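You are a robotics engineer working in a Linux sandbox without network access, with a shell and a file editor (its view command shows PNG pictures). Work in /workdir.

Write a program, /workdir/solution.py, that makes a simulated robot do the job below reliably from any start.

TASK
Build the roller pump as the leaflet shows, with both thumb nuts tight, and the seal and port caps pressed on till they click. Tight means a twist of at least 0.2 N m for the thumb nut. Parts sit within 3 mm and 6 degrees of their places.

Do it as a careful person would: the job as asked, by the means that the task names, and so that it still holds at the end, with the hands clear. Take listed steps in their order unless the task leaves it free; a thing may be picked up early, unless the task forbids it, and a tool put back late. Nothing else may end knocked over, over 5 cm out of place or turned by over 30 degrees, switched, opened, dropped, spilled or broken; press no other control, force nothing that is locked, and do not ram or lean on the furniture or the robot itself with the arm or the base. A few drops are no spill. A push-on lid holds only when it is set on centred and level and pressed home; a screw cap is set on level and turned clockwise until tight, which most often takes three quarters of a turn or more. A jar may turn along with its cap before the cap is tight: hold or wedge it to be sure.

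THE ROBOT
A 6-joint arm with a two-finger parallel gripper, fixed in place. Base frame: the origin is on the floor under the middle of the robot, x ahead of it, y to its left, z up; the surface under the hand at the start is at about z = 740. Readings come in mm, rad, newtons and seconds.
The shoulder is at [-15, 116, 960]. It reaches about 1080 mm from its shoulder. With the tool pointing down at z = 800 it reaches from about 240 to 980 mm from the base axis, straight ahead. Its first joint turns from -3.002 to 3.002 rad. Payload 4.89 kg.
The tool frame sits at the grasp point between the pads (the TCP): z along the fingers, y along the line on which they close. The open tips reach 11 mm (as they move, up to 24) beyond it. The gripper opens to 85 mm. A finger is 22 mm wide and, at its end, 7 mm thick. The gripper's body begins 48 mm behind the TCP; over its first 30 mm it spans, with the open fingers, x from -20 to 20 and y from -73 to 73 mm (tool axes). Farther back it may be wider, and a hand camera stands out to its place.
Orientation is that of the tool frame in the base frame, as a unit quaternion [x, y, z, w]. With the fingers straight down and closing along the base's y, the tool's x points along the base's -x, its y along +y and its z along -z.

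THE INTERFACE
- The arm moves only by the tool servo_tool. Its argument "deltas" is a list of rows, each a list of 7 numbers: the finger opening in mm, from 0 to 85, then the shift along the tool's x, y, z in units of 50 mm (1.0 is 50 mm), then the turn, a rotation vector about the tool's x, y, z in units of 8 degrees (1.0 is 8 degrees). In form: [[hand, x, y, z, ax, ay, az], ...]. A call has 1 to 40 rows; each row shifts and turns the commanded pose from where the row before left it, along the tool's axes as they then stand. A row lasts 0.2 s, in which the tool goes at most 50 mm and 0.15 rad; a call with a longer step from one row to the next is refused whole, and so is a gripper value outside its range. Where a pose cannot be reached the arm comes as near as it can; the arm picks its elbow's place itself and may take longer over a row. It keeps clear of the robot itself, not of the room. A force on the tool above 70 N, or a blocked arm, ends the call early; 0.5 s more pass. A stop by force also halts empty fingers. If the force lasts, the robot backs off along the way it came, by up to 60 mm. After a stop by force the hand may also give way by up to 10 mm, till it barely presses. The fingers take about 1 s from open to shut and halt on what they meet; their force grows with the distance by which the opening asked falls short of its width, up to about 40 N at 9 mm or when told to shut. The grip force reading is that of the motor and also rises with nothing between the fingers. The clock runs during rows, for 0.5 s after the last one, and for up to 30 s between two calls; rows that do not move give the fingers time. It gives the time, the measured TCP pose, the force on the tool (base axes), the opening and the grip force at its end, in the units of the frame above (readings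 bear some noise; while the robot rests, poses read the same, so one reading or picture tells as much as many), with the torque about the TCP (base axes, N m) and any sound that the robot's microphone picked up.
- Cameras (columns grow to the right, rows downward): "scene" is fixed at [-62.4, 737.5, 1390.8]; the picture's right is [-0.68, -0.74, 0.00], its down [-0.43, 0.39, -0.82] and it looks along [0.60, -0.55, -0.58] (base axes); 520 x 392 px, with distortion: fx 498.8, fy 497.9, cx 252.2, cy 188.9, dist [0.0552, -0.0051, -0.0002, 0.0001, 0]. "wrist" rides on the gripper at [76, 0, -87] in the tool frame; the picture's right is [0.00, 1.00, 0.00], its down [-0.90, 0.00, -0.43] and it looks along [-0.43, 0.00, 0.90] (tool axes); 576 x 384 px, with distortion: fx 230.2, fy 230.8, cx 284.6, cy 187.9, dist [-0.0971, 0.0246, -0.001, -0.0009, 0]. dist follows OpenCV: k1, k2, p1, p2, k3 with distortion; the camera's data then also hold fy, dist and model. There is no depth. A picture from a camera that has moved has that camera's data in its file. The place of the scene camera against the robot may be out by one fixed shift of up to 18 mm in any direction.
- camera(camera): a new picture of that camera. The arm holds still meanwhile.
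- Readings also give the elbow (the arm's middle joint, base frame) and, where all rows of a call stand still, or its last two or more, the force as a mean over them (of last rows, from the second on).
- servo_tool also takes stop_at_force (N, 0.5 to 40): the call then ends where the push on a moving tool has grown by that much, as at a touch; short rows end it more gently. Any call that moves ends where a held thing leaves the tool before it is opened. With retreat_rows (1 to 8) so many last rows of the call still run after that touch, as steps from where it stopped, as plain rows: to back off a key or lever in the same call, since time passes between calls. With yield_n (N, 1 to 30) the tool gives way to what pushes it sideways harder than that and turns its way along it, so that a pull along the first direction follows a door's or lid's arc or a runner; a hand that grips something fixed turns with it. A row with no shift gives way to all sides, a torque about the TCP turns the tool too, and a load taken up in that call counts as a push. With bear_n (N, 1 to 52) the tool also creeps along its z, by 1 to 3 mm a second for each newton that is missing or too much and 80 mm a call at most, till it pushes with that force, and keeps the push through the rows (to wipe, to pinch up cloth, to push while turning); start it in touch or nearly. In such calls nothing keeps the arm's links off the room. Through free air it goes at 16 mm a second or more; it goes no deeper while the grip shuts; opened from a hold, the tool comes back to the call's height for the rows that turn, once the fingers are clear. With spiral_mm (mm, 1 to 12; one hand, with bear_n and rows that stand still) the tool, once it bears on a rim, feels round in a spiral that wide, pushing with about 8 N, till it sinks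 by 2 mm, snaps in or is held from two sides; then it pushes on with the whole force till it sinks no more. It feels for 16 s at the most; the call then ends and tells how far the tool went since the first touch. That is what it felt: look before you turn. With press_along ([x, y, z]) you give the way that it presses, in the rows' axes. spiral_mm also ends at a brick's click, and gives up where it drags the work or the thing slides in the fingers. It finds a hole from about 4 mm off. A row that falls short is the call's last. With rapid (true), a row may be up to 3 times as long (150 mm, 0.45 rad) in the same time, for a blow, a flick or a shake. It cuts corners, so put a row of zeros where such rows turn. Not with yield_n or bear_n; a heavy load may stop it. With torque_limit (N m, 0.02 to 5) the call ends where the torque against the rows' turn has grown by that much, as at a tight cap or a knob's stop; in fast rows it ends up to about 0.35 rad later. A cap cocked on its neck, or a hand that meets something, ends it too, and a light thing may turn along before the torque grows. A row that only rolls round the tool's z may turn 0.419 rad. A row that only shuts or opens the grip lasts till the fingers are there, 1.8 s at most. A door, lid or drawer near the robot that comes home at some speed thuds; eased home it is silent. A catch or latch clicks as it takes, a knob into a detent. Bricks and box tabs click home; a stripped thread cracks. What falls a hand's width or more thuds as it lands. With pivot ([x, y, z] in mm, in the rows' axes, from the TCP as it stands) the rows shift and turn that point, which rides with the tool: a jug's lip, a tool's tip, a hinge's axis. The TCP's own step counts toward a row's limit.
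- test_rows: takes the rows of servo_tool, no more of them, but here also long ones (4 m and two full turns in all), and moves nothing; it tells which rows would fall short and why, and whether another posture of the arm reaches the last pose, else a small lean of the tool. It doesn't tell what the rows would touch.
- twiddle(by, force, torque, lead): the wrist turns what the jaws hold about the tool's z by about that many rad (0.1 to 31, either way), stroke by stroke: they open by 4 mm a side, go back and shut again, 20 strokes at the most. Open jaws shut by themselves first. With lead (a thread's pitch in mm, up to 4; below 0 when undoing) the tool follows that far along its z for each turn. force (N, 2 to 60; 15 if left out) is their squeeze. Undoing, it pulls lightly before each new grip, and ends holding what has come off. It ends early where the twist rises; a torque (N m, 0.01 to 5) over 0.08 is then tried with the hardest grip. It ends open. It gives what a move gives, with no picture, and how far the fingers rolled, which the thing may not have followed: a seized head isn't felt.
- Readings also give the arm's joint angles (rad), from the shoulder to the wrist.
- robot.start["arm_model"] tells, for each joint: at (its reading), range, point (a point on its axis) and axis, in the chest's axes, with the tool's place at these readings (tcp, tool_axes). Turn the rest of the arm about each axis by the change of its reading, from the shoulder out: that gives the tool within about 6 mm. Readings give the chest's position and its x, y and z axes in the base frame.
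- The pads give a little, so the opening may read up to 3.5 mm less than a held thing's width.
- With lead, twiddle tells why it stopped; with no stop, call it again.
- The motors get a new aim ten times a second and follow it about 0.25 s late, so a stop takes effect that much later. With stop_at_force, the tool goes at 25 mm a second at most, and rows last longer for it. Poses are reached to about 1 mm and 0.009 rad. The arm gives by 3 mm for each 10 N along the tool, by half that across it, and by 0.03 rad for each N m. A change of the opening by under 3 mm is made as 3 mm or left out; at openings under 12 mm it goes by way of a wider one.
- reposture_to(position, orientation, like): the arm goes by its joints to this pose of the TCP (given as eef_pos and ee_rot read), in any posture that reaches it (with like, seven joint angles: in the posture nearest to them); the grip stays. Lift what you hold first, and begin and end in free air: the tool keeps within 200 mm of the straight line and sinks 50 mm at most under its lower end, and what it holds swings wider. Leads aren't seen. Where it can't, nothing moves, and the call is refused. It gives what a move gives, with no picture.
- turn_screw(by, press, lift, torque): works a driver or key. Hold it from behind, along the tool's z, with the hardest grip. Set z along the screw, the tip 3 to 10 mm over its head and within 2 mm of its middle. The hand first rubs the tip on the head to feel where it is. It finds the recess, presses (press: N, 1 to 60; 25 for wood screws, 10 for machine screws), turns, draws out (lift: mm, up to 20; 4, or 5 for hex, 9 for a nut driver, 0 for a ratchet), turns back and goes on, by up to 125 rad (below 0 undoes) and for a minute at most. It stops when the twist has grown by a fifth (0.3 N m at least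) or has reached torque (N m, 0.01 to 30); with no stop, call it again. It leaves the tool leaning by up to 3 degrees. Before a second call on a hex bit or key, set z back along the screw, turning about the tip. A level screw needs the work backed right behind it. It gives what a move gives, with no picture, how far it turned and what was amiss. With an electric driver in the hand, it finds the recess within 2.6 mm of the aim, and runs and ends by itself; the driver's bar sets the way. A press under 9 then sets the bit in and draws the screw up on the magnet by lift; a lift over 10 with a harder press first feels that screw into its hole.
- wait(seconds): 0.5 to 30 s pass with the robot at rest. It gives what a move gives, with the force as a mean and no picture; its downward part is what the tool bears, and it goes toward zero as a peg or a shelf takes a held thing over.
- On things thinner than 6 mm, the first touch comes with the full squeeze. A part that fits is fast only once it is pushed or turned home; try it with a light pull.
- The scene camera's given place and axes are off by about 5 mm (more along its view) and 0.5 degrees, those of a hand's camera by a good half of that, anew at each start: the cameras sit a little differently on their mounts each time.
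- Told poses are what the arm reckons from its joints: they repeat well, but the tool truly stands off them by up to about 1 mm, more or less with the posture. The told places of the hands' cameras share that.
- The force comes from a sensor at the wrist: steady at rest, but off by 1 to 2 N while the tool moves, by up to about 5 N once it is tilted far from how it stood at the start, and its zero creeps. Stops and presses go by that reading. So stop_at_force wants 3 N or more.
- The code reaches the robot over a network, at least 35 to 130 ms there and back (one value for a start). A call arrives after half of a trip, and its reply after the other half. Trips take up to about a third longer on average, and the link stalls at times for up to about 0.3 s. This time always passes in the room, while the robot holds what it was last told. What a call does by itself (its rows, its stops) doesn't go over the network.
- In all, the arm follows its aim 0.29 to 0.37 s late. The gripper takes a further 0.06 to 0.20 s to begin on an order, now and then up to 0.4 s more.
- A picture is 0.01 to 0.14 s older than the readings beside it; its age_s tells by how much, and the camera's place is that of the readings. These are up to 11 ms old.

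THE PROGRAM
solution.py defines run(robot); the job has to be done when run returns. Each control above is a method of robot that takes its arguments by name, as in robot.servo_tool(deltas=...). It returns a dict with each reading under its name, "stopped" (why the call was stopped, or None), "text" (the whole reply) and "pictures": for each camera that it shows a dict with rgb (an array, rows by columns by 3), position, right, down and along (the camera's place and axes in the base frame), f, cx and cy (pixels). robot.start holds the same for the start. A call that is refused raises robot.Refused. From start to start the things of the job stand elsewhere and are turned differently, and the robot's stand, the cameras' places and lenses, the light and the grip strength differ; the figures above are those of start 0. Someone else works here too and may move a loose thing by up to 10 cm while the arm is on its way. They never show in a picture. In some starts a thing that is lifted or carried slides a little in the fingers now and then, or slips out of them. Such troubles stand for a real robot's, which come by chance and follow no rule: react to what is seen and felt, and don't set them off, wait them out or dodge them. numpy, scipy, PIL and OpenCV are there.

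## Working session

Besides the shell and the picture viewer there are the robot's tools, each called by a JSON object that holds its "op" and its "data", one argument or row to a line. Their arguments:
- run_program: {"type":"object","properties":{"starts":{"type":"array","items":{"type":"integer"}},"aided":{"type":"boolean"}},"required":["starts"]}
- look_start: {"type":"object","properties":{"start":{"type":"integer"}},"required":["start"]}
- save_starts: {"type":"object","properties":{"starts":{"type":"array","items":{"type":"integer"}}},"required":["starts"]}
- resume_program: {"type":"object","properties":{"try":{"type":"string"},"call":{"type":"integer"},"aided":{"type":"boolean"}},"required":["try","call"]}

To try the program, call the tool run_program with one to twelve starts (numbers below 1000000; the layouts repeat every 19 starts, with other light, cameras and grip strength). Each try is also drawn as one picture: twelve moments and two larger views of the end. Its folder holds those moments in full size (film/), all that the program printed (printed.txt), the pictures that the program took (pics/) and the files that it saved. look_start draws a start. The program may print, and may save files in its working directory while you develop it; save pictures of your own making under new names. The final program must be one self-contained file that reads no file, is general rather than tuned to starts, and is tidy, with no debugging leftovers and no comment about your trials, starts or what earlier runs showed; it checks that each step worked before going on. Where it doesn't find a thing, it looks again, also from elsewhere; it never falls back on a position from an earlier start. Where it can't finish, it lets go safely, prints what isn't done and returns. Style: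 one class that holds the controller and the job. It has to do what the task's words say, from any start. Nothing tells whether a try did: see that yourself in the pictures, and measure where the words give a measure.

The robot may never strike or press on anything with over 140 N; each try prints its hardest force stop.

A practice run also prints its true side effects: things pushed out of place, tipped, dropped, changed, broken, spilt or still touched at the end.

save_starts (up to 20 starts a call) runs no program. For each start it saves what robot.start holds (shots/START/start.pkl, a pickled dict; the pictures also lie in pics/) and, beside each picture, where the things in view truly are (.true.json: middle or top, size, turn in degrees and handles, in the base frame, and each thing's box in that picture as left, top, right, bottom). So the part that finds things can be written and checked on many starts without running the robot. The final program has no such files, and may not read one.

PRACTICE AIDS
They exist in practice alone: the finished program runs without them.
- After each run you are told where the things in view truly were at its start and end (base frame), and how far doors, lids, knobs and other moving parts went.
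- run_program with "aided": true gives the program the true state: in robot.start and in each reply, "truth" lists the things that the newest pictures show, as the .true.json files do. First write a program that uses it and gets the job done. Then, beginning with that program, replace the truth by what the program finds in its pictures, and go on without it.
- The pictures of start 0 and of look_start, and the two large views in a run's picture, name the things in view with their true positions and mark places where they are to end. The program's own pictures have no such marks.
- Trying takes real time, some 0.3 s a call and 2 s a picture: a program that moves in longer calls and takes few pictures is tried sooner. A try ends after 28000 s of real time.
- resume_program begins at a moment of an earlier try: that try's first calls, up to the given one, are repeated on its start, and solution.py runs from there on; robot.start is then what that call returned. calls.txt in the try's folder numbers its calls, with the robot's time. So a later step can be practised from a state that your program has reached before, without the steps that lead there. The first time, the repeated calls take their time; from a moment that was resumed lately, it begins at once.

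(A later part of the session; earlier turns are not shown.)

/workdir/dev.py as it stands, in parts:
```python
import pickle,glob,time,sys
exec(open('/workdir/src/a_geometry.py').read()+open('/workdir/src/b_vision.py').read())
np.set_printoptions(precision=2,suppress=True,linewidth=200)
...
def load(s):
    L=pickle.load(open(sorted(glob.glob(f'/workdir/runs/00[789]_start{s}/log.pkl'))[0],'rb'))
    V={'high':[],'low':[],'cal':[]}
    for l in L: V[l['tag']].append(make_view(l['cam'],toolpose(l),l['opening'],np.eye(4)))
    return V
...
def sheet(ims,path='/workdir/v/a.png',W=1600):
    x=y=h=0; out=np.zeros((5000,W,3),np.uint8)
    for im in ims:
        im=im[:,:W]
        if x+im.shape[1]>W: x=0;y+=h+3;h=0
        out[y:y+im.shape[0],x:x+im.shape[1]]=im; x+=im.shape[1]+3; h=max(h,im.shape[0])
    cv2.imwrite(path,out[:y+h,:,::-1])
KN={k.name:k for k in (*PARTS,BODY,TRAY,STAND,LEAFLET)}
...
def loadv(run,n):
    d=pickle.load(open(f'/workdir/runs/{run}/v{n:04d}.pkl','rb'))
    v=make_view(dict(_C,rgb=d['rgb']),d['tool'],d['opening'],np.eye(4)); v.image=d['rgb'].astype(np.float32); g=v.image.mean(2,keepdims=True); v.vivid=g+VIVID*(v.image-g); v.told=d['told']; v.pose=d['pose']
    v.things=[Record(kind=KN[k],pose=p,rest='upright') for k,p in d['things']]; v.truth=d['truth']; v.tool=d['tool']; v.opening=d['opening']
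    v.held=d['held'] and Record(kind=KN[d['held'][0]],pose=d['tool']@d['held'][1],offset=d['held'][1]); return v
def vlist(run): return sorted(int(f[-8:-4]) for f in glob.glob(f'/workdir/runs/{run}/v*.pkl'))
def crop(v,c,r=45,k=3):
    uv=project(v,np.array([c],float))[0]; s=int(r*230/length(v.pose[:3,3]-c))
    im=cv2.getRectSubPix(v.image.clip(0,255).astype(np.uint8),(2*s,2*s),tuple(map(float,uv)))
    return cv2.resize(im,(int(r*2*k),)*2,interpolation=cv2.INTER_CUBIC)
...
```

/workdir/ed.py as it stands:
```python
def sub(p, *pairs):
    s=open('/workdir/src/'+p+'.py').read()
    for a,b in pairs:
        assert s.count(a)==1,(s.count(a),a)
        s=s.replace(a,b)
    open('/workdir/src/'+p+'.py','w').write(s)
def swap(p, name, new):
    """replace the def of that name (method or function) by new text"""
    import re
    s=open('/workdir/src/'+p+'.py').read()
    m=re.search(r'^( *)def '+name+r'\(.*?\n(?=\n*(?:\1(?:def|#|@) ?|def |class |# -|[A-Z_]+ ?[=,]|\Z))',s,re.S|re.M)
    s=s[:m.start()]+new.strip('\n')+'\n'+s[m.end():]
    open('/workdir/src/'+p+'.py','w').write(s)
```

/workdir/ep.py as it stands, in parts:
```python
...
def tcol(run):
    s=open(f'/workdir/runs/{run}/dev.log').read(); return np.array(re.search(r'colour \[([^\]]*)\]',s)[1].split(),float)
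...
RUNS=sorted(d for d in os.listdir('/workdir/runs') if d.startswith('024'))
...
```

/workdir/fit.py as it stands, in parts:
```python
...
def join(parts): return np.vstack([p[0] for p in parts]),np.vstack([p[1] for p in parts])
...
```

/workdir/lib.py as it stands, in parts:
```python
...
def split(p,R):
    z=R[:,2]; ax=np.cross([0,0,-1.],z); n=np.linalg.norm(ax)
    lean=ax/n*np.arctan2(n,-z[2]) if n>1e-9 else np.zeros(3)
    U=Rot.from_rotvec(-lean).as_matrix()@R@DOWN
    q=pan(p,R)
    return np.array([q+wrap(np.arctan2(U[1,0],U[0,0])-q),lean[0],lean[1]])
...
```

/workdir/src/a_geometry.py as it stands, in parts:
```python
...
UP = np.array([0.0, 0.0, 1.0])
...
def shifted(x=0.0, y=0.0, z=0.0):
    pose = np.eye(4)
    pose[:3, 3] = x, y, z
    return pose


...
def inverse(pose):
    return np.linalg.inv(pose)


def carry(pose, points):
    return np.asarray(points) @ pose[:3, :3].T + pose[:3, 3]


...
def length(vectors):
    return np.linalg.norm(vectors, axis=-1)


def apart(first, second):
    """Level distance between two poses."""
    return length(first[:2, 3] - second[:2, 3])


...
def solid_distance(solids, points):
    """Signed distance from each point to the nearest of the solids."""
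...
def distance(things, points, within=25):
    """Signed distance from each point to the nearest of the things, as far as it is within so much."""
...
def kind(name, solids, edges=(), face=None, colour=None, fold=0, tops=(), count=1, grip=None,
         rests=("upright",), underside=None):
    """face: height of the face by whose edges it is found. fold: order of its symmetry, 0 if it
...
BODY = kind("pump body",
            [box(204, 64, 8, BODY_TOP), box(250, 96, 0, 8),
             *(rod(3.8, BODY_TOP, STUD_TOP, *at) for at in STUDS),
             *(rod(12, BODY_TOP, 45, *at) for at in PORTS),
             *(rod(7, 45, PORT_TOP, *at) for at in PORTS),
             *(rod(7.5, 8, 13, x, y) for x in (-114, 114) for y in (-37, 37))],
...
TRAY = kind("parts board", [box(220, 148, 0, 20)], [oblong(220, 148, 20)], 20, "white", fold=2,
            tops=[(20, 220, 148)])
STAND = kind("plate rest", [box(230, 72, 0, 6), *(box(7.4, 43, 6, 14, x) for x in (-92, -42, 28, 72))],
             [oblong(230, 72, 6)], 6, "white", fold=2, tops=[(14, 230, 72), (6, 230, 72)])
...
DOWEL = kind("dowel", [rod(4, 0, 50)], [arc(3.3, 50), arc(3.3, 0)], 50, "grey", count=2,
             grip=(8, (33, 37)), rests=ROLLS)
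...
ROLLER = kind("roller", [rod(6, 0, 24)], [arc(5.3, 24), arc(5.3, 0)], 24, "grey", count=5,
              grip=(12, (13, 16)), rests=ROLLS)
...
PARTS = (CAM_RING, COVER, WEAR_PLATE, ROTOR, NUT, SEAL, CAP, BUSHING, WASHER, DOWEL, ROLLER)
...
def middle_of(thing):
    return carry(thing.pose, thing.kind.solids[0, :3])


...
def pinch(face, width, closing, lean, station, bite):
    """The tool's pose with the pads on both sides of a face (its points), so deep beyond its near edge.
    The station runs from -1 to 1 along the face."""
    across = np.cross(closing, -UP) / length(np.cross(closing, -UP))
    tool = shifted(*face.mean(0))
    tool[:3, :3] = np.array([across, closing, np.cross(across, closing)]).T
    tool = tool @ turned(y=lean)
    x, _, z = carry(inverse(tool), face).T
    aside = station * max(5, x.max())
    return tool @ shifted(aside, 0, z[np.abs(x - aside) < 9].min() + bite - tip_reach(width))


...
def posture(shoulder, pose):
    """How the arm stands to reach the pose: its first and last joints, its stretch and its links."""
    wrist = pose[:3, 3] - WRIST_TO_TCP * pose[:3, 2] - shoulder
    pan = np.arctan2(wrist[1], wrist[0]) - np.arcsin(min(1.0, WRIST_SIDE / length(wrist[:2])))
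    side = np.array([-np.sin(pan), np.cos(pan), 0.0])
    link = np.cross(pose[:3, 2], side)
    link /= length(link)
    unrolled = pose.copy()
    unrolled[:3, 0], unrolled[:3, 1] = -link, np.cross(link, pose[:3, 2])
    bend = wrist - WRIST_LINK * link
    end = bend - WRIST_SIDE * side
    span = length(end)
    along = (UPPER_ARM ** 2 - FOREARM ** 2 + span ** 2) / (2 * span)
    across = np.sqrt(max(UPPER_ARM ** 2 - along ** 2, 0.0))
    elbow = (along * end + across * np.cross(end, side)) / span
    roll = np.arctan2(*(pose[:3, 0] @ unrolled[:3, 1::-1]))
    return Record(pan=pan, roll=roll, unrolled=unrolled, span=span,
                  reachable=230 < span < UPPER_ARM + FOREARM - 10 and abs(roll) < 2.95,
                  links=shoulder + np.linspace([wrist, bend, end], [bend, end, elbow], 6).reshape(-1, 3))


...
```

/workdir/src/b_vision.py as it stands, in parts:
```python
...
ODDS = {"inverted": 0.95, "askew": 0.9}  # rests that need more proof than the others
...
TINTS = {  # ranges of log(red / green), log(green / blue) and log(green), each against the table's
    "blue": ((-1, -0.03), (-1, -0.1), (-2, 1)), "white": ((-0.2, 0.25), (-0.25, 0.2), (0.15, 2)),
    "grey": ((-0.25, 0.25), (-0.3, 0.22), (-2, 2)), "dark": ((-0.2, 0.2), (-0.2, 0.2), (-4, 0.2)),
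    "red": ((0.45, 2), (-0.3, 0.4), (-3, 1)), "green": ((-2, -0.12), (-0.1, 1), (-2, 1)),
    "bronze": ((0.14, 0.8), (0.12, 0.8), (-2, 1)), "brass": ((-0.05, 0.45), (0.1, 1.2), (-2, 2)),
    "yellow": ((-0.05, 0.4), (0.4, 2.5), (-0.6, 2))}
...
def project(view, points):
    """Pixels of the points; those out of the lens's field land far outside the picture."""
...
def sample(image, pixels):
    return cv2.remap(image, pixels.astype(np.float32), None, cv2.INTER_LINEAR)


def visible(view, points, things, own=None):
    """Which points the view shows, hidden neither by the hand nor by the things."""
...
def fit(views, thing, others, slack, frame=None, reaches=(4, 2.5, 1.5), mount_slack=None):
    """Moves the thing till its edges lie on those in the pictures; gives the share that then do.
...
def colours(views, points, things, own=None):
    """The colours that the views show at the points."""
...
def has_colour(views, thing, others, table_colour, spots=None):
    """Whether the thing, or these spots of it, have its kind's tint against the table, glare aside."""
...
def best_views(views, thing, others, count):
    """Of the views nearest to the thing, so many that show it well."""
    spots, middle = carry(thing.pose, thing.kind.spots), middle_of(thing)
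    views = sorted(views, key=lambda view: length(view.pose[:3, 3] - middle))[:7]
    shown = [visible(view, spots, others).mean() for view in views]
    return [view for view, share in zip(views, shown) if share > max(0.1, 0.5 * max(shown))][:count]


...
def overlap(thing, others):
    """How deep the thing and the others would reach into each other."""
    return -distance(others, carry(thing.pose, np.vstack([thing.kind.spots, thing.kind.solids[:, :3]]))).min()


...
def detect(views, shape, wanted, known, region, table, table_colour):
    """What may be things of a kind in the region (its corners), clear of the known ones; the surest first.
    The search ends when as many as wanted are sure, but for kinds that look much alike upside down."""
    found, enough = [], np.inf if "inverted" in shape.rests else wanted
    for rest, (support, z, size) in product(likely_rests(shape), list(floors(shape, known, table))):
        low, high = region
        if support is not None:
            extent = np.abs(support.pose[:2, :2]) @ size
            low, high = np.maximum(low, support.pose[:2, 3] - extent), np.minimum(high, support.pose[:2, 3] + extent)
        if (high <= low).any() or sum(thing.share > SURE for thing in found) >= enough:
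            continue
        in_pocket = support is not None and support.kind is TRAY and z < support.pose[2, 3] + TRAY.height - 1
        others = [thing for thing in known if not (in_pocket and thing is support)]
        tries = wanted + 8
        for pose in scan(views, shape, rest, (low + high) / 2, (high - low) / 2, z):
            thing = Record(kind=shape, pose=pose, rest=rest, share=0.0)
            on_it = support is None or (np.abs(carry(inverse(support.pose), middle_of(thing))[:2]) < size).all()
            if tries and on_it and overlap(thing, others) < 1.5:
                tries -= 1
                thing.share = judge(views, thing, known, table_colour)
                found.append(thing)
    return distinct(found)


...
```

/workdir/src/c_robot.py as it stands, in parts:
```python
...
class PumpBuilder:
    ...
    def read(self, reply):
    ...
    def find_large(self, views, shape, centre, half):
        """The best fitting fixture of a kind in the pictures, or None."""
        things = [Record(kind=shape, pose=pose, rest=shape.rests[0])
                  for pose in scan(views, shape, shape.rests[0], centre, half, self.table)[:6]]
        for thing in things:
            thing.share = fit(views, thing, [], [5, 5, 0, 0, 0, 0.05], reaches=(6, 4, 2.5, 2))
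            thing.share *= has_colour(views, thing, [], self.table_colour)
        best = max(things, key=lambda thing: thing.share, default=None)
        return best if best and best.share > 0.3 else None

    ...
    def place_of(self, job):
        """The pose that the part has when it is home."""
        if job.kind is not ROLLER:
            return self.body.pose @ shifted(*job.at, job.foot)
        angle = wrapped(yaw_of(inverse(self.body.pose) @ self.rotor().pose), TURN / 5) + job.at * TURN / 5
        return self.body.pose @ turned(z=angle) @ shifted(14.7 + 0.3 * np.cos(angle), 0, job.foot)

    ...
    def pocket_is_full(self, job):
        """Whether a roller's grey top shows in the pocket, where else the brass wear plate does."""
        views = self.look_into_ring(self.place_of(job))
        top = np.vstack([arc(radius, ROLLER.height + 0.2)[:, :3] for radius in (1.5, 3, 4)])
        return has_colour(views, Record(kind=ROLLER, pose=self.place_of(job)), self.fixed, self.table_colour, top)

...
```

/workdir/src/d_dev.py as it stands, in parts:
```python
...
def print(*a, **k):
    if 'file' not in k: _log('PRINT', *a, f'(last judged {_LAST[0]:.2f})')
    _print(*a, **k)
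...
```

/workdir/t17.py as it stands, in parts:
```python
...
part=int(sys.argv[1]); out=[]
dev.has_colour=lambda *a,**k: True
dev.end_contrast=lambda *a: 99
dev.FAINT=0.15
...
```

View /workdir/v/a.png

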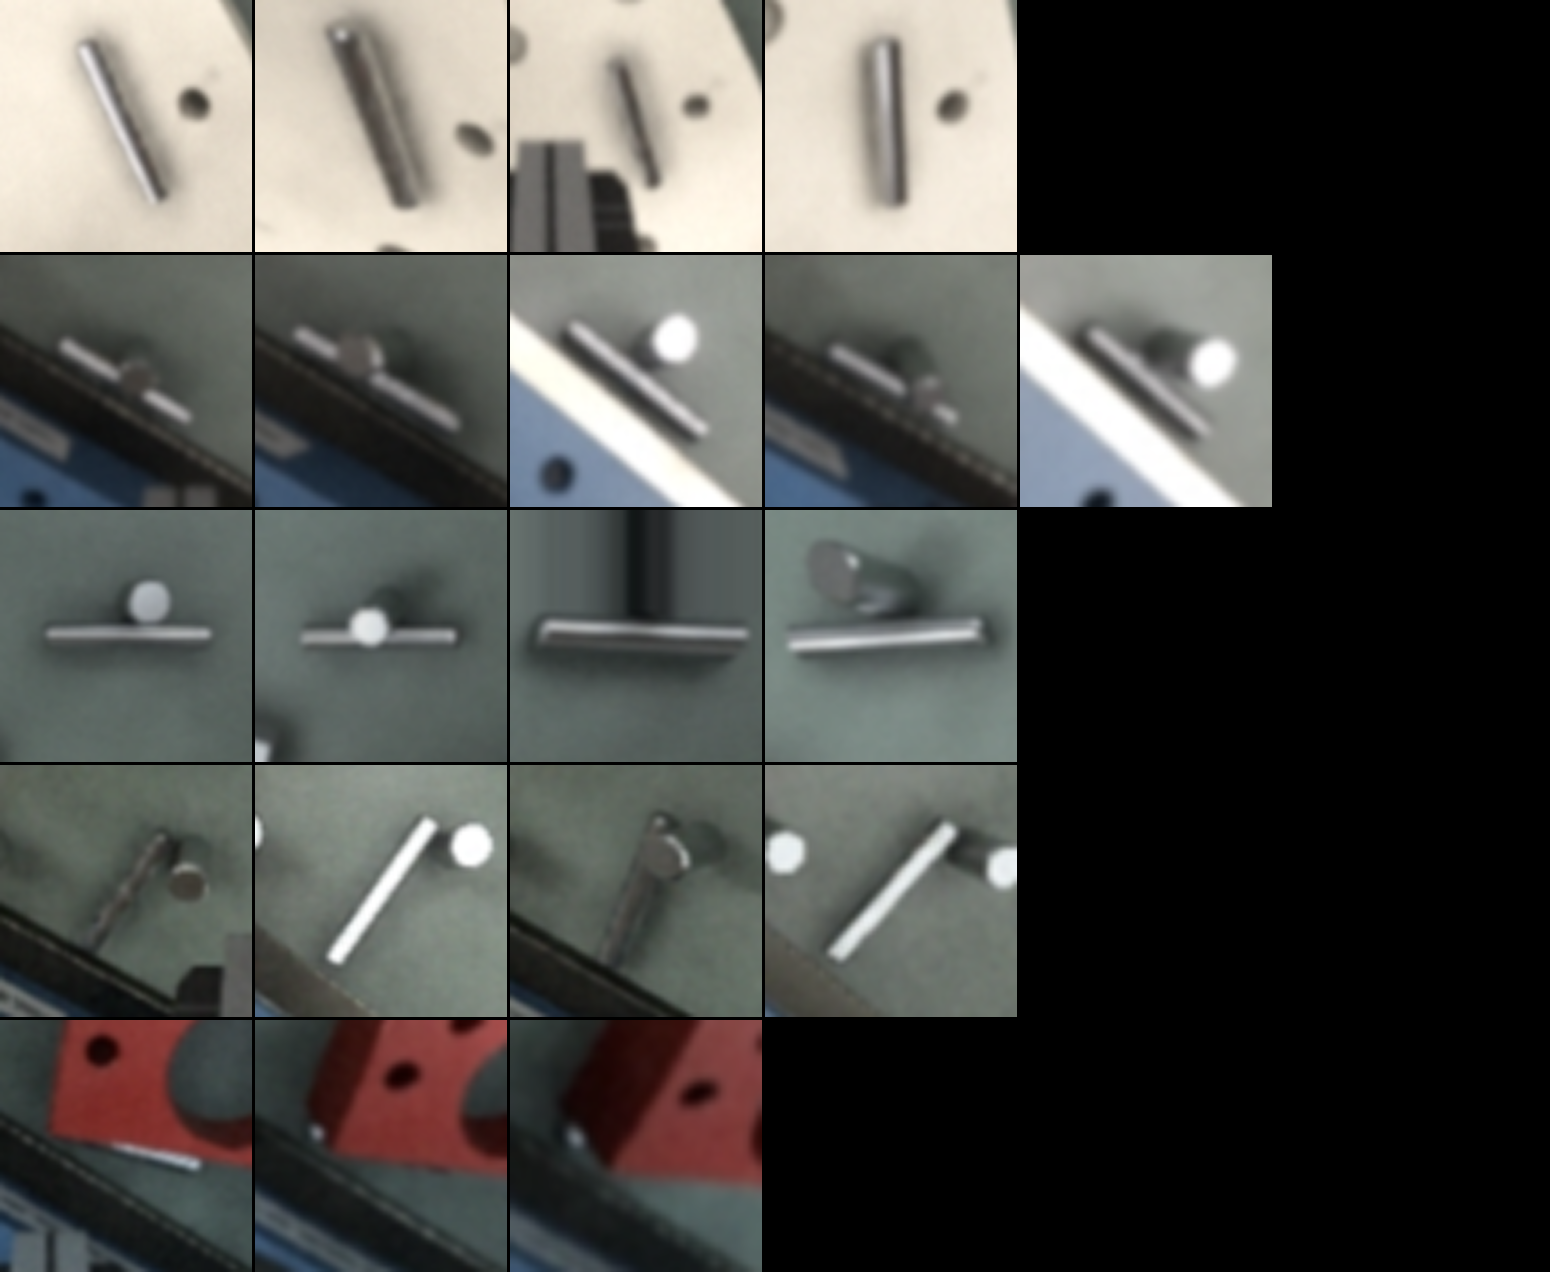

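```bash
cd /workdir && cat > x.py <<'EOF'
from ep import *
import collections
def tints(views,t,known,tc):
    f=colours(views,carry(t.pose,t.kind.spots),[t,*known],t)
    if (f.max(1)<245).sum()>0.15*len(f): f=f[f.max(1)<245]
    r,g,b=np.log((f+4)/(tc+4)).T
    return np.c_[r-g,g-b,g]
S=collections.defaultdict(list)
for run in RUNS:
    tc=tcol(run)
    for n in vlist(run)[30::3]:
        v=loadv(run,n); body=v.things[0]
        for t in v.things:
            if t.kind in PARTS and length(middle_of(t)-v.pose[:3,3])<270:
                c=carry(t.pose,[0,0,t.kind.height/2]); key=t.kind.name.split()[-1]
                if not any(key in q['name'] and length(c-q['centre'])<4 for q in v.truth or []): continue
                others=[o for o in v.things if o is not t]+([v.held] if v.held else [])
                if visible(v,carry(t.pose,t.kind.spots),others).mean()<0.5: continue
                x=tints([v],t,others,tc)
                if len(x)>4: S[t.kind.name,distance([body],middle_of(t)[None],99)[0]<45 and middle_of(t)[2]>775].append(x)
pickle.dump(dict(S),open('/workdir/cache/tints.pkl','wb'))
for (k,on),X in sorted(S.items()):
    R=np.array(TINTS[KN[k].colour]); f=np.array([((x>R[:,0])&(x<R[:,1])).all(1).mean() for x in X]); m=np.array([np.median(x,0) for x in X])
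    print(k,'pump' if on else 'table',len(X),'frac pct',np.percentile(f,[0,2,10,50]).round(2),'median ok',round(((m>R[:,0])&(m<R[:,1])).all(1).mean(),2),np.percentile(m,2,0).round(2),np.percentile(m,98,0).round(2))
EOF
python3 x.py
```

```text
bushing table 42 frac pct [0.39 0.4  0.58 0.76] median ok 0.98 [ 0.14  0.18 -0.87] [0.37 0.46 0.22]
bushing pump 3 frac pct [0.22 0.24 0.29 0.57] median ok 0.67 [ 0.1  -0.07 -0.94] [ 0.31  0.28 -0.62]
cam ring table 66 frac pct [0.67 0.69 0.76 0.82] median ok 1.0 [ 0.66 -0.01 -1.03] [ 1.03  0.07 -0.38]
cam ring pump 97 frac pct [0.57 0.6  0.65 0.78] median ok 1.0 [ 0.6  -0.06 -1.18] [ 1.01  0.05 -0.43]
cover table 44 frac pct [0.97 1.   1.   1.  ] median ok 1.0 [ 0.02 -0.08  0.12] [ 0.04 -0.06  0.53]
cover pump 21 frac pct [0.82 0.85 0.9  0.97] median ok 1.0 [ 0.03 -0.09 -0.02] [ 0.05 -0.06  0.36]
dowel table 32 frac pct [1. 1. 1. 1.] median ok 1.0 [-0.04 -0.07 -0.48] [0.08 0.01 0.33]
dowel pump 184 frac pct [0.   0.13 0.37 0.57] median ok 0.71 [-0.27 -0.33 -0.77] [ 0.25  0.53 -0.03]
port cap table 125 frac pct [0.53 0.67 0.86 0.96] median ok 1.0 [ 0.18  0.58 -0.37] [0.26 1.39 0.36]
roller table 528 frac pct [0.65 0.78 1.   1.  ] median ok 1.0 [-0.05 -0.08 -0.78] [0.05 0.01 0.24]
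rotor table 57 frac pct [0.85 0.91 0.98 1.  ] median ok 1.0 [-0.04 -0.07 -1.3 ] [ 0.05 -0.   -0.3 ]
rotor pump 2 frac pct [0.35 0.35 0.35 0.36] median ok 0.0 [ 0.28 -0.03 -1.3 ] [ 0.34 -0.03 -1.18]
thumb nut table 101 frac pct [0.46 0.49 0.74 0.98] median ok 0.99 [ 0.07  0.11 -0.62] [0.24 0.7  0.44]
thumb nut pump 11 frac pct [0.95 0.95 0.95 0.97] median ok 1.0 [ 0.21  0.4  -0.65] [0.25 0.63 0.09]
washer table 117 frac pct [0.72 0.89 0.96 1.  ] median ok 1.0 [ 0.03 -0.06 -0.72] [ 0.07 -0.01 -0.1 ]
washer pump 10 frac pct [0.92 0.93 0.97 1.  ] median ok 1.0 [ 0.01 -0.1  -1.  ] [ 0.06 -0.08 -0.36]
wear plate table 58 frac pct [0.44 0.48 0.67 0.94] median ok 0.97 [ 0.09  0.08 -0.53] [0.28 0.75 0.59]
wear plate pump 7 frac pct [0.36 0.37 0.37 0.79] median ok 0.71 [ 0.14  0.06 -0.63] [0.88 0.66 0.3 ]
```

```bash
cd /workdir && cat > band.py <<'EOF'
def sheen(views, thing, others):
    """Slides a lying steel rod along the band that it mirrors; gives how plainly that stops at both its ends."""
    radius, long = thing.kind.solids[0, 3], int(thing.kind.height)
    axis = carry(thing.pose, np.arange(-14, long + 15)[:, None] * UP)
    steps, gap = np.arange(-radius - 4, radius + 4.1, 0.5), int(1.5 * radius + 1)
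    total, weights = np.full(len(axis), 0.5), np.ones(len(axis))
    for view in views:
        sight = (view.pose[:3, 3] - middle_of(thing)) / length(view.pose[:3, 3] - middle_of(thing))
        across = np.cross(thing.pose[:3, 2], sight)
        seen = visible(view, axis + radius * sight, others)
        shades = sample(view.image, project(view, axis[:, None] + steps[:, None] * across / length(across))).mean(2)
        sides = shades[:, gap:-gap] - np.array([shades[:, :-2 * gap], shades[:, 2 * gap:]])
        ridges = np.hstack([sides.min(0), -sides.max(0)])
        levels = np.median((ridges * seen[:, None])[16:-16], 0)
        ridge = ridges[:, max(levels.argmax() - 1, 0):levels.argmax() + 2].max(1)
        total += seen * levels.max().clip(8, 40) * np.clip(2 * ridge / max(levels.max(), 12) - 0.2, 0, 1)
        weights += seen * levels.max().clip(8, 40)
    bands = np.lib.stride_tricks.sliding_window_view(total / weights, long + 17)
    slide = (bands[:, 8:-8].sum(1)).argmax()
    flat = bands[:, 8:-8].sum(1); slide = np.nonzero(flat > flat.max() - 0.7)[0].mean()
    thing.pose = thing.pose @ shifted(z=slide - 6)
    band = bands[int(round(slide))]
    return band[10:-10].mean() - max(band[:5].mean(), band[-5:].mean())
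EOF
cat > x.py <<'EOF'
from ep import *
exec(open('band.py').read())
D=sum((pickle.load(open(f'/workdir/cache/feat{p}.pkl','rb')) for p in (0,1)),[]); D.sort(key=lambda d:(d['e']['kind'],d['e']['run'],d['e']['n']))
def frac(f,K):
    t=f['tint'].astype(float); R=np.array(TINTS[K.colour])
    return ((t>R[:,0])&(t<R[:,1])).all(1).mean() if len(t)>4 else 0
OLD={}
for d in D:
    e=d['e'];K=KN[e['kind']]
    if K not in (DOWEL,ROLLER): continue
    G=[loadv(e['run'],n) for n in e['ids'][:e['count']]]; known=G[0].things; b=inverse(known[0].pose)
    if e['run'] not in OLD: OLD={e['run']:[loadv(e['run'],n) for n in e['stock']]}
    F=[f for f in d['F'] if abs(f['pose'][2,2])<0.75 and frac(f,K)>0.3 and (f['dist']<0).mean()<0.4]
    for f in F:
        t=Record(kind=K,pose=f['pose'],rest=f['rest']); f['band']=sheen(best_views(G,t,known,3),t,known)
        f['d']=min([length(middle_of(t)-q['centre']) for q in d['T']],default=99); f['d0']=min([length(f['c']-q['centre']) for q in d['T']],default=99)
        base=[k for k in known if k.kind in (BODY,TRAY,STAND)]
        f['ob']=sheen(best_views(OLD[e['run']],t,base,3),t,base)
    F.sort(key=lambda f:-f['band']-f['share'])
    fm=lambda f:f"{f['rest'][:2]} b{f['band']:.2f} s{f['share']:.2f} ob{f['ob']:.2f} o{f['old']:.2f}".replace('0.','.')
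    print(e['run'][-2:],e['n'],K.name[:3],'T',[fm(f)+f" d{f['d0']:.1f}>{f['d']:.1f}" for f in F if f['near']][:1],'F',' | '.join(fm(f)+str(carry(b,f['c']).round(0).astype(int).tolist()).replace(' ','') for f in [f for f in F if not f['near']][:2]))
EOF
python3 x.py
```

```text
38 152 dow T ['ly b.98 s.54 ob-.10 o.05 d1.5>1.7'] F ly b.91 s.43 ob.91 o.06[157,-153,10] | as b.88 s.39 ob.85 o.17[160,-146,18]
38 189 dow T ['ly b.98 s.67 ob-.22 o.08 d1.5>2.0'] F ly b.94 s.40 ob.88 o.41[192,103,4] | ly b.79 s.50 ob.94 o.41[155,-154,18]
40 125 dow T ['ly b.98 s.44 ob.15 o.01 d2.6>2.5'] F ly b.44 s.82 ob.25 o.44[266,-163,10] | ly b.83 s.42 ob.77 o.19[151,-155,18]
42 105 dow T ['ly b.99 s.60 ob.15 o.04 d1.4>1.2'] F ly b.44 s.69 ob.71 o.27[265,-138,10] | ly b.59 s.41 ob.63 o.21[153,-130,10]
42 228 dow T ['ly b.98 s.56 ob.09 o.00 d1.6>1.6'] F ly b.72 s.43 ob.28 o.32[150,-126,18] | ly b.45 s.27 ob-.00 o.09[182,-162,10]
43 109 dow T ['ly b.98 s.71 ob.01 o.00 d0.7>1.8'] F ly b.00 s.78 ob-.02 o.20[-177,-6,4] | ly b.00 s.56 ob.01 o.19[-186,-103,4]
43 217 dow T [] F ly b.79 s.49 ob.56 o.09[179,-145,18] | ly b.65 s.32 ob.61 o.44[-122,22,12]
43 262 dow T ['ly b.97 s.48 ob.13 o.06 d1.1>1.0'] F ly b.47 s.51 ob.59 o.31[160,-173,18] | ly b.48 s.50 ob.57 o.36[163,-173,10]
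43 332 dow T ['ly b.85 s.41 ob.17 o.07 d0.9>0.9'] F as b.78 s.33 ob.76 o.51[161,-178,16] | ly b.75 s.32 ob.90 o.36[163,-172,22]
44 162 dow T [] F ly b.92 s.46 ob.53 o.22[178,-173,18] | ly b.72 s.40 ob.48 o.19[173,-176,10]
45 104 dow T ['ly b.97 s.58 ob.06 o.13 d0.9>0.9'] F ly b.84 s.56 ob.71 o.24[119,-193,18] | ly b.87 s.43 ob.62 o.25[121,-194,10]
45 161 dow T [] F 
47 118 dow T ['ly b.98 s.47 ob-.00 o.09 d2.0>2.0'] F ly b.90 s.41 ob.81 o.21[166,-159,18] | as b.93 s.39 ob.66 o.44[168,-157,17]
47 197 dow T ['ly b-.52 s.66 ob.00 o.10 d1.5>5.0'] F as b.61 s.39 ob.63 o.11[187,-189,17] | ly b.58 s.34 ob.06 o.08[375,-264,4]
47 280 dow T ['ly b.97 s.71 ob.08 o.11 d0.9>0.9'] F ly b.85 s.51 ob.89 o.44[166,-158,18] | ly b.79 s.33 ob.75 o.40[166,-154,10]
49 149 dow T [] F as b.71 s.66 ob-.10 o.22[-53,0,62] | as b.31 s.57 ob-.25 o.22[-56,-1,71]
39 587 rol T ['ly b.95 s.74 ob.03 o.01 d1.1>1.5'] F ly b.70 s.30 ob.84 o.13[171,-63,6] | as b.67 s.33 ob.58 o.18[84,-36,35]
39 620 rol T ['ly b.69 s.70 ob.14 o.04 d0.8>0.8'] F as b.41 s.52 ob.31 o.18[-52,1,72] | ly b.64 s.25 ob.09 o.17[-101,-19,44]
39 709 rol T [] F ly b.76 s.27 ob.17 o.08[-4,16,72] | as b.40 s.52 ob.71 o.40[-245,207,21]
46 427 rol T ['ly b.68 s.31 ob.28 o.04 d18.1>18.0'] F ly b.67 s.25 ob.42 o.17[98,20,44] | as b.46 s.37 ob.26 o.23[-207,169,89]
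46 559 rol T [] F ly b.68 s.37 ob.26 o.04[402,-159,20] | as b.69 s.34 ob.60 o.09[50,-2,99]
46 642 rol T ['as b.81 s.45 ob.18 o.03 d0.7>1.3'] F as b.65 s.31 ob.49 o.11[55,2,107] | ly b.57 s.30 ob.71 o.08[-229,-121,26]
47 615 rol T ['as b.96 s.59 ob-.17 o.07 d1.2>1.8'] F ly b.61 s.44 ob.44 o.20[110,-19,14] | ly b.59 s.37 ob-.23 o.06[59,21,44]
47 710 rol T ['as b.97 s.53 ob-.23 o.09 d0.9>3.4'] F ly b.15 s.33 ob.12 o.12[-170,-138,26] | ly b.02 s.35 ob-.12 o.13[-96,-23,44]
47 778 rol T ['as b.96 s.54 ob-.05 o.08 d0.9>0.8'] F ly b.57 s.47 ob.26 o.26[691,-245,6] | ly b.56 s.33 ob.14 o.05[10,0,72]
```

```bash
cd /workdir && cp -r src cache/src_024
cat > x.py <<'EOF'
from ed import *
swap('b_vision','has_colour','''
def tint_share(views, thing, others, table_colour, spots=None):
    """The share of the thing, or of these spots of it, that has its kind's tint against the table, glare aside."""
    spots = carry(thing.pose, thing.kind.spots if spots is None else spots)
    found = colours(views, spots, [thing, *others], thing)
    if (found.max(1) < 245).sum() > 0.15 * len(found):
        found = found[found.max(1) < 245]
    if len(found) < 5:
        return 0.0
    red, green, blue = np.log((found + 4) / (table_colour + 4)).T
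    tints, (low, high) = np.c_[red - green, green - blue, green], np.transpose(TINTS[thing.kind.colour])
    return ((low < tints) & (tints < high)).all(1).mean()
''')
swap('b_vision','end_contrast','''
def sheen(views, thing, others):
    """Slides a lying steel rod along the band that it mirrors; gives how plainly that band ends where the rod does."""
    radius, long = thing.kind.solids[0, 3], int(thing.kind.height)
    axis = carry(thing.pose, np.arange(-14, long + 15)[:, None] * UP)
    steps, gap = np.arange(-radius - 4, radius + 4.1, 0.5)[:, None], int(1.5 * radius + 1)
    total, weights = np.full(len(axis), 0.5), np.ones(len(axis))
    for view in views:
        sight = unit(view.pose[:3, 3] - middle_of(thing))
        seen = visible(view, axis + radius * sight, others)
        if seen[16:-16].sum() > 8:
            pixels = project(view, axis[:, None] + steps * unit(np.cross(thing.pose[:3, 2], sight)))
            shades = sample(view.image, pixels).mean(2)
            sides = shades[:, gap:-gap] - np.array([shades[:, :-2 * gap], shades[:, 2 * gap:]])
            ridges = np.hstack([sides.min(0), -sides.max(0)])
            levels = np.median(ridges[16:-16][seen[16:-16]], 0)
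            ridge = ridges[:, max(levels.argmax() - 1, 0):levels.argmax() + 2].max(1) / max(levels.max(), 12)
            weight = seen * levels.max().clip(8, 40)
            total, weights = total + weight * np.clip(2 * ridge - 0.2, 0, 1), weights + weight
    bands = np.lib.stride_tricks.sliding_window_view(total / weights, long + 17)
    covered = bands[:, 8:-8].sum(1)
    slide = int(np.median(np.nonzero(covered > covered.max() - 0.7)))
    thing.pose = thing.pose @ shifted(z=slide - 6)
    return bands[slide, 10:-10].mean() - max(bands[slide, :5].mean(), bands[slide, -5:].mean())
''')
swap('b_vision','judge','''
def is_double(thing, others):
    """Whether the thing's middle lies in a rod of about its own girth that belongs to one of the others."""
    for other in others:
        solids = other.kind.solids
        rods = solids[(solids[:, 6] > 0) & (np.abs(solids[:, 3] - thing.kind.solids[0, 3]) < 2.5)]
        if len(rods) and solid_distance(rods, carry(inverse(other.pose), middle_of(thing)[None]))[0] < 1.5:
            return True
    return False


def judge(views, thing, others, table_colour, slack=2.0):
    """Fits a resting thing to the views that show it best; gives how sure it is that it is there."""
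    loose = thing.rest == "askew" and len(views) > 1
    views = best_views(views, thing, others, 3 + loose)
    if len(views) < 1 + 2 * loose:
        return 0.0
    slacks = [slack, slack, slack * loose, 0.05 * slack * loose, 0.05 * slack * loose, 0.1]
    share = fit(views, thing, others, slacks, shifted(*middle_of(thing)),
                (2.5, 1.5, 1.5) if slack < 3 else (6, 4, 2.5, 1.5) if slack < 5 else (12, 9, 6, 4, 2.5, 1.5))
    if thing.kind in (ROLLER, DOWEL) and abs(thing.pose[2, 2]) < 0.6:
        plain = max(0.1, sheen(views, thing, others))
        share = 0.88 * np.sqrt(plain * fit(views, thing, others, slacks, shifted(*middle_of(thing)), (1.5, 1.5)))
    if is_double(thing, others):
        return 0.0
    return share * ODDS.get(thing.rest, 1.0) * min(1.0, 3 * tint_share(views, thing, others, table_colour))
''')
sub('b_vision',("overlap(thing, others) < 1.5:","overlap(thing, others) < 1.5 + (rest == \"lying\"):"))
sub('a_geometry',('''def apart(first''','''def unit(vector):
    return vector / length(vector)


def apart(first'''),
("    across = np.cross(closing, -UP) / length(np.cross(closing, -UP))\n","    across = unit(np.cross(closing, -UP))\n"),
("    link = np.cross(pose[:3, 2], side)\n    link /= length(link)\n","    link = unit(np.cross(pose[:3, 2], side))\n"))
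sub('c_robot',("thing.share *= has_colour(views, thing, [], self.table_colour)","thing.share *= tint_share(views, thing, [], self.table_colour) > 0.4"),
("        return has_colour(views, Record(kind=ROLLER, pose=self.place_of(job)), self.fixed, self.table_colour, top)",
 "        roller = Record(kind=ROLLER, pose=self.place_of(job))\n        return tint_share(views, roller, self.fixed, self.table_colour, top) > 0.45"))
EOF
python3 x.py && cat t3.py && grep -n "has_colour\|end_contrast" src/*.py t3.py plan.py t16.py
```

```text
from dev import *
NAME={'dowel':'pump dowel','bushing':'bronze bushing','wear plate':'brass wear plate','cam ring':'cam ring','rotor':'pump rotor','roller':'pump roller','cover':'pump cover','washer':'thick washer','thumb nut':'thumb nut','port cap':'port cap','seal':'shaft seal'}
for s in map(int,sys.argv[1:]):
    V=load(s); t0=time.time()
    _,kn,mount,ref=pickle.load(open(f'/tmp/det{s}.pkl','rb'))
    for v in V['high']+V['low']: v.pose=v.told@mount
    known=[Record(kind=k,pose=p) for k,p in zip((BODY,TRAY,STAND,LEAFLET),kn)]
    b=kn[0][:2,3]; out=[]
    for K in PARTS:
        F=detect(V['low'],K,K.count,known,(b-[270,700],b+[330,560]),kn[0][2,3],ref); R=F[K.count:]; F=[t for t in F[:K.count] if t.share>LIKELY]; known+=F
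        if R and F and R[0].share>F[-1].share-0.2: out.append(f'rival {K.name} {R[0].rest} {R[0].share:.2f}/{F[-1].share:.2f}')
        for th in F:
            m=carry(th.pose,[0,0,K.height/2]); T=[t for t in TRUTH[s] if t['name']==NAME[K.name] and length(m-t['centre'])<4.5]
            nT=sum(t['name']==NAME[K.name] for t in TRUTH[s])
            if th.share<0.5 or th.rest!='upright' or (not T and nT==K.count): out.append(f"{K.name} {th.rest} {th.share:.2f} {'ok' if T else '??'} {m.round(0)}")
        if len(F)<K.count: out.append(f'MISSING {K.name} {K.count-len(F)}')
    print(s,f'{time.time()-t0:.0f}s',' | '.join(out),flush=True)
    pickle.dump([(k.kind.name,k.pose,getattr(k,'rest','upright')) for k in known],open(f'/tmp/map{s}.pkl','wb'))
```

```bash
cd /workdir && ls /tmp/det*.pkl | wc -l; export OMP_NUM_THREADS=1 OPENBLAS_NUM_THREADS=1; (python3 t3.py 0 2 4 6 8 10 12 14 16 18 > /tmp/a0.txt 2>&1 &) ; python3 t3.py 1 3 5 7 9 11 13 15 17 > /tmp/a1.txt 2>&1; while pgrep -f t3.py >/dev/null; do sleep 3; done; cat /tmp/a0.txt /tmp/a1.txt | sort -n | cut -c1-260
```

```text
19
0 34s 
1 36s rival cover upright 0.73/0.91 | rival rotor lying 0.34/0.42 | rotor lying 0.42 ok [726. 219. 759.]
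2 33s rival cover upright 0.73/0.91 | rival roller lying 0.56/0.67 | roller lying 0.67 ok [777. 134. 746.]
3 31s roller lying 0.73 ok [795. 349. 746.]
4 31s 
5 40s rival roller lying 0.49/0.57
6 30s 
7 29s 
8 28s 
9 28s 
10 36s rival cover upright 0.78/0.91 | rival roller lying 0.56/0.60
11 32s rival dowel lying 0.45/0.61
12 40s rival roller lying 0.47/0.56
13 38s 
14 29s 
15 37s rival cover upright 0.75/0.94 | rival roller lying 0.53/0.62 | roller lying 0.79 ok [832.  90. 746.]
16 33s 
17 36s rival roller lying 0.51/0.62
18 31s roller lying 0.72 ok [739. 325. 746.]
```

```bash
cd /workdir && cat > x.py <<'EOF'
from ed import *
sub('b_vision',('''        plain = max(0.1, sheen(views, thing, others))
        share = 0.88 * np.sqrt(plain * fit(views, thing, others, slacks, shifted(*middle_of(thing)), (1.5, 1.5)))
''','''        plain = max(0.2, sheen(views, thing, others))
        share = 0.92 * plain * fit(views, thing, others, slacks, shifted(*middle_of(thing)), (1.5, 1.5)) ** 0.5
'''))
EOF
python3 x.py; sed -i "s/{R\[0\].share:.2f}\/{F\[-1\].share:.2f}')/{R[0].share:.2f}\/{F[-1].share:.2f} {carry(inverse(kn[0]),middle_of(R[0])).round(0)}')/" t3.py; export OMP_NUM_THREADS=1 OPENBLAS_NUM_THREADS=1; (python3 t3.py 2 10 12 18 > /tmp/a0.txt 2>&1 &) ; python3 t3.py 3 5 15 17 11 > /tmp/a1.txt 2>&1; while pgrep -f t3.py >/dev/null; do sleep 3; done; cat /tmp/a0.txt /tmp/a1.txt | sort -n | cut -c1-260; grep -h "rotor" runs/024_start39/dev.log | head -5 | cut -c1-220
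```

```text
2 40s rival cover upright 0.73/0.91 [ 211. -158.   12.] | rival roller lying 0.56/0.70 [ 647. -246.    6.] | roller lying 0.70 ok [777. 134. 746.]
3 38s roller lying 0.75 ok [795. 349. 746.]
5 47s rival roller lying 0.50/0.57 [ 650. -248.    6.]
10 48s rival cover upright 0.78/0.91 [237. -80.  13.] | rival roller lying 0.57/0.60 [ 647. -247.    6.]
11 41s rival dowel lying 0.46/0.61 [ 140. -181.   18.]
12 42s rival roller lying 0.48/0.56 [ 651. -249.    6.]
15 44s rival cover upright 0.75/0.94 [ 247. -174.   12.] | rival roller lying 0.54/0.62 [ 646. -248.    6.] | roller lying 0.82 ok [832.  90. 746.]
17 44s rival roller lying 0.51/0.62 [ 651. -245.    6.]
18 41s roller lying 0.75 ok [739. 325. 746.]
[79 139s] look_closer rotor lying [728. 233. 759.] 0.62 tilt 90 (truth d [ 1. -0.  0.] tilt 90)
[79 139s] survey [660. 150.] 21 spots for None, 19 loose, lacking []: rotor lying [728. 233. 759.] 0.62
[188 362s] survey [660. 150.] 6 spots for bushing, 17 loose, lacking []: rotor lying [728. 233. 759.] 0.62 | bushing askew [659. 151. 782.] 0.83
[302 599s] survey [660. 150.] 6 spots for cam ring, 14 loose, lacking ['cam ring']: rotor lying [728. 233. 759.] 0.62
[348 692s] survey [660. 150.] 21 spots for cam ring, 15 loose, lacking []: rotor lying [728. 233. 759.] 0.62
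```

```bash
cd /workdir && cat > x.py <<'EOF'
from dev import *
ims=[]
for s in (2,10):
    V=load(s); _,kn,mount,ref=pickle.load(open(f'/tmp/det{s}.pkl','rb'))
    for v in V['high']+V['low']: v.pose=v.told@mount
    c=carry(kn[0],[647,-247,6]); W=sorted([v for v in V['low']+V['high'] if visible(v,c[None],[]).all()],key=lambda v:length(v.pose[:3,3]-c))[:4]
    ims+=[crop(v,c,65,3) for v in W]
sheet(ims)
EOF
python3 x.py
```

```text
(no output)
```

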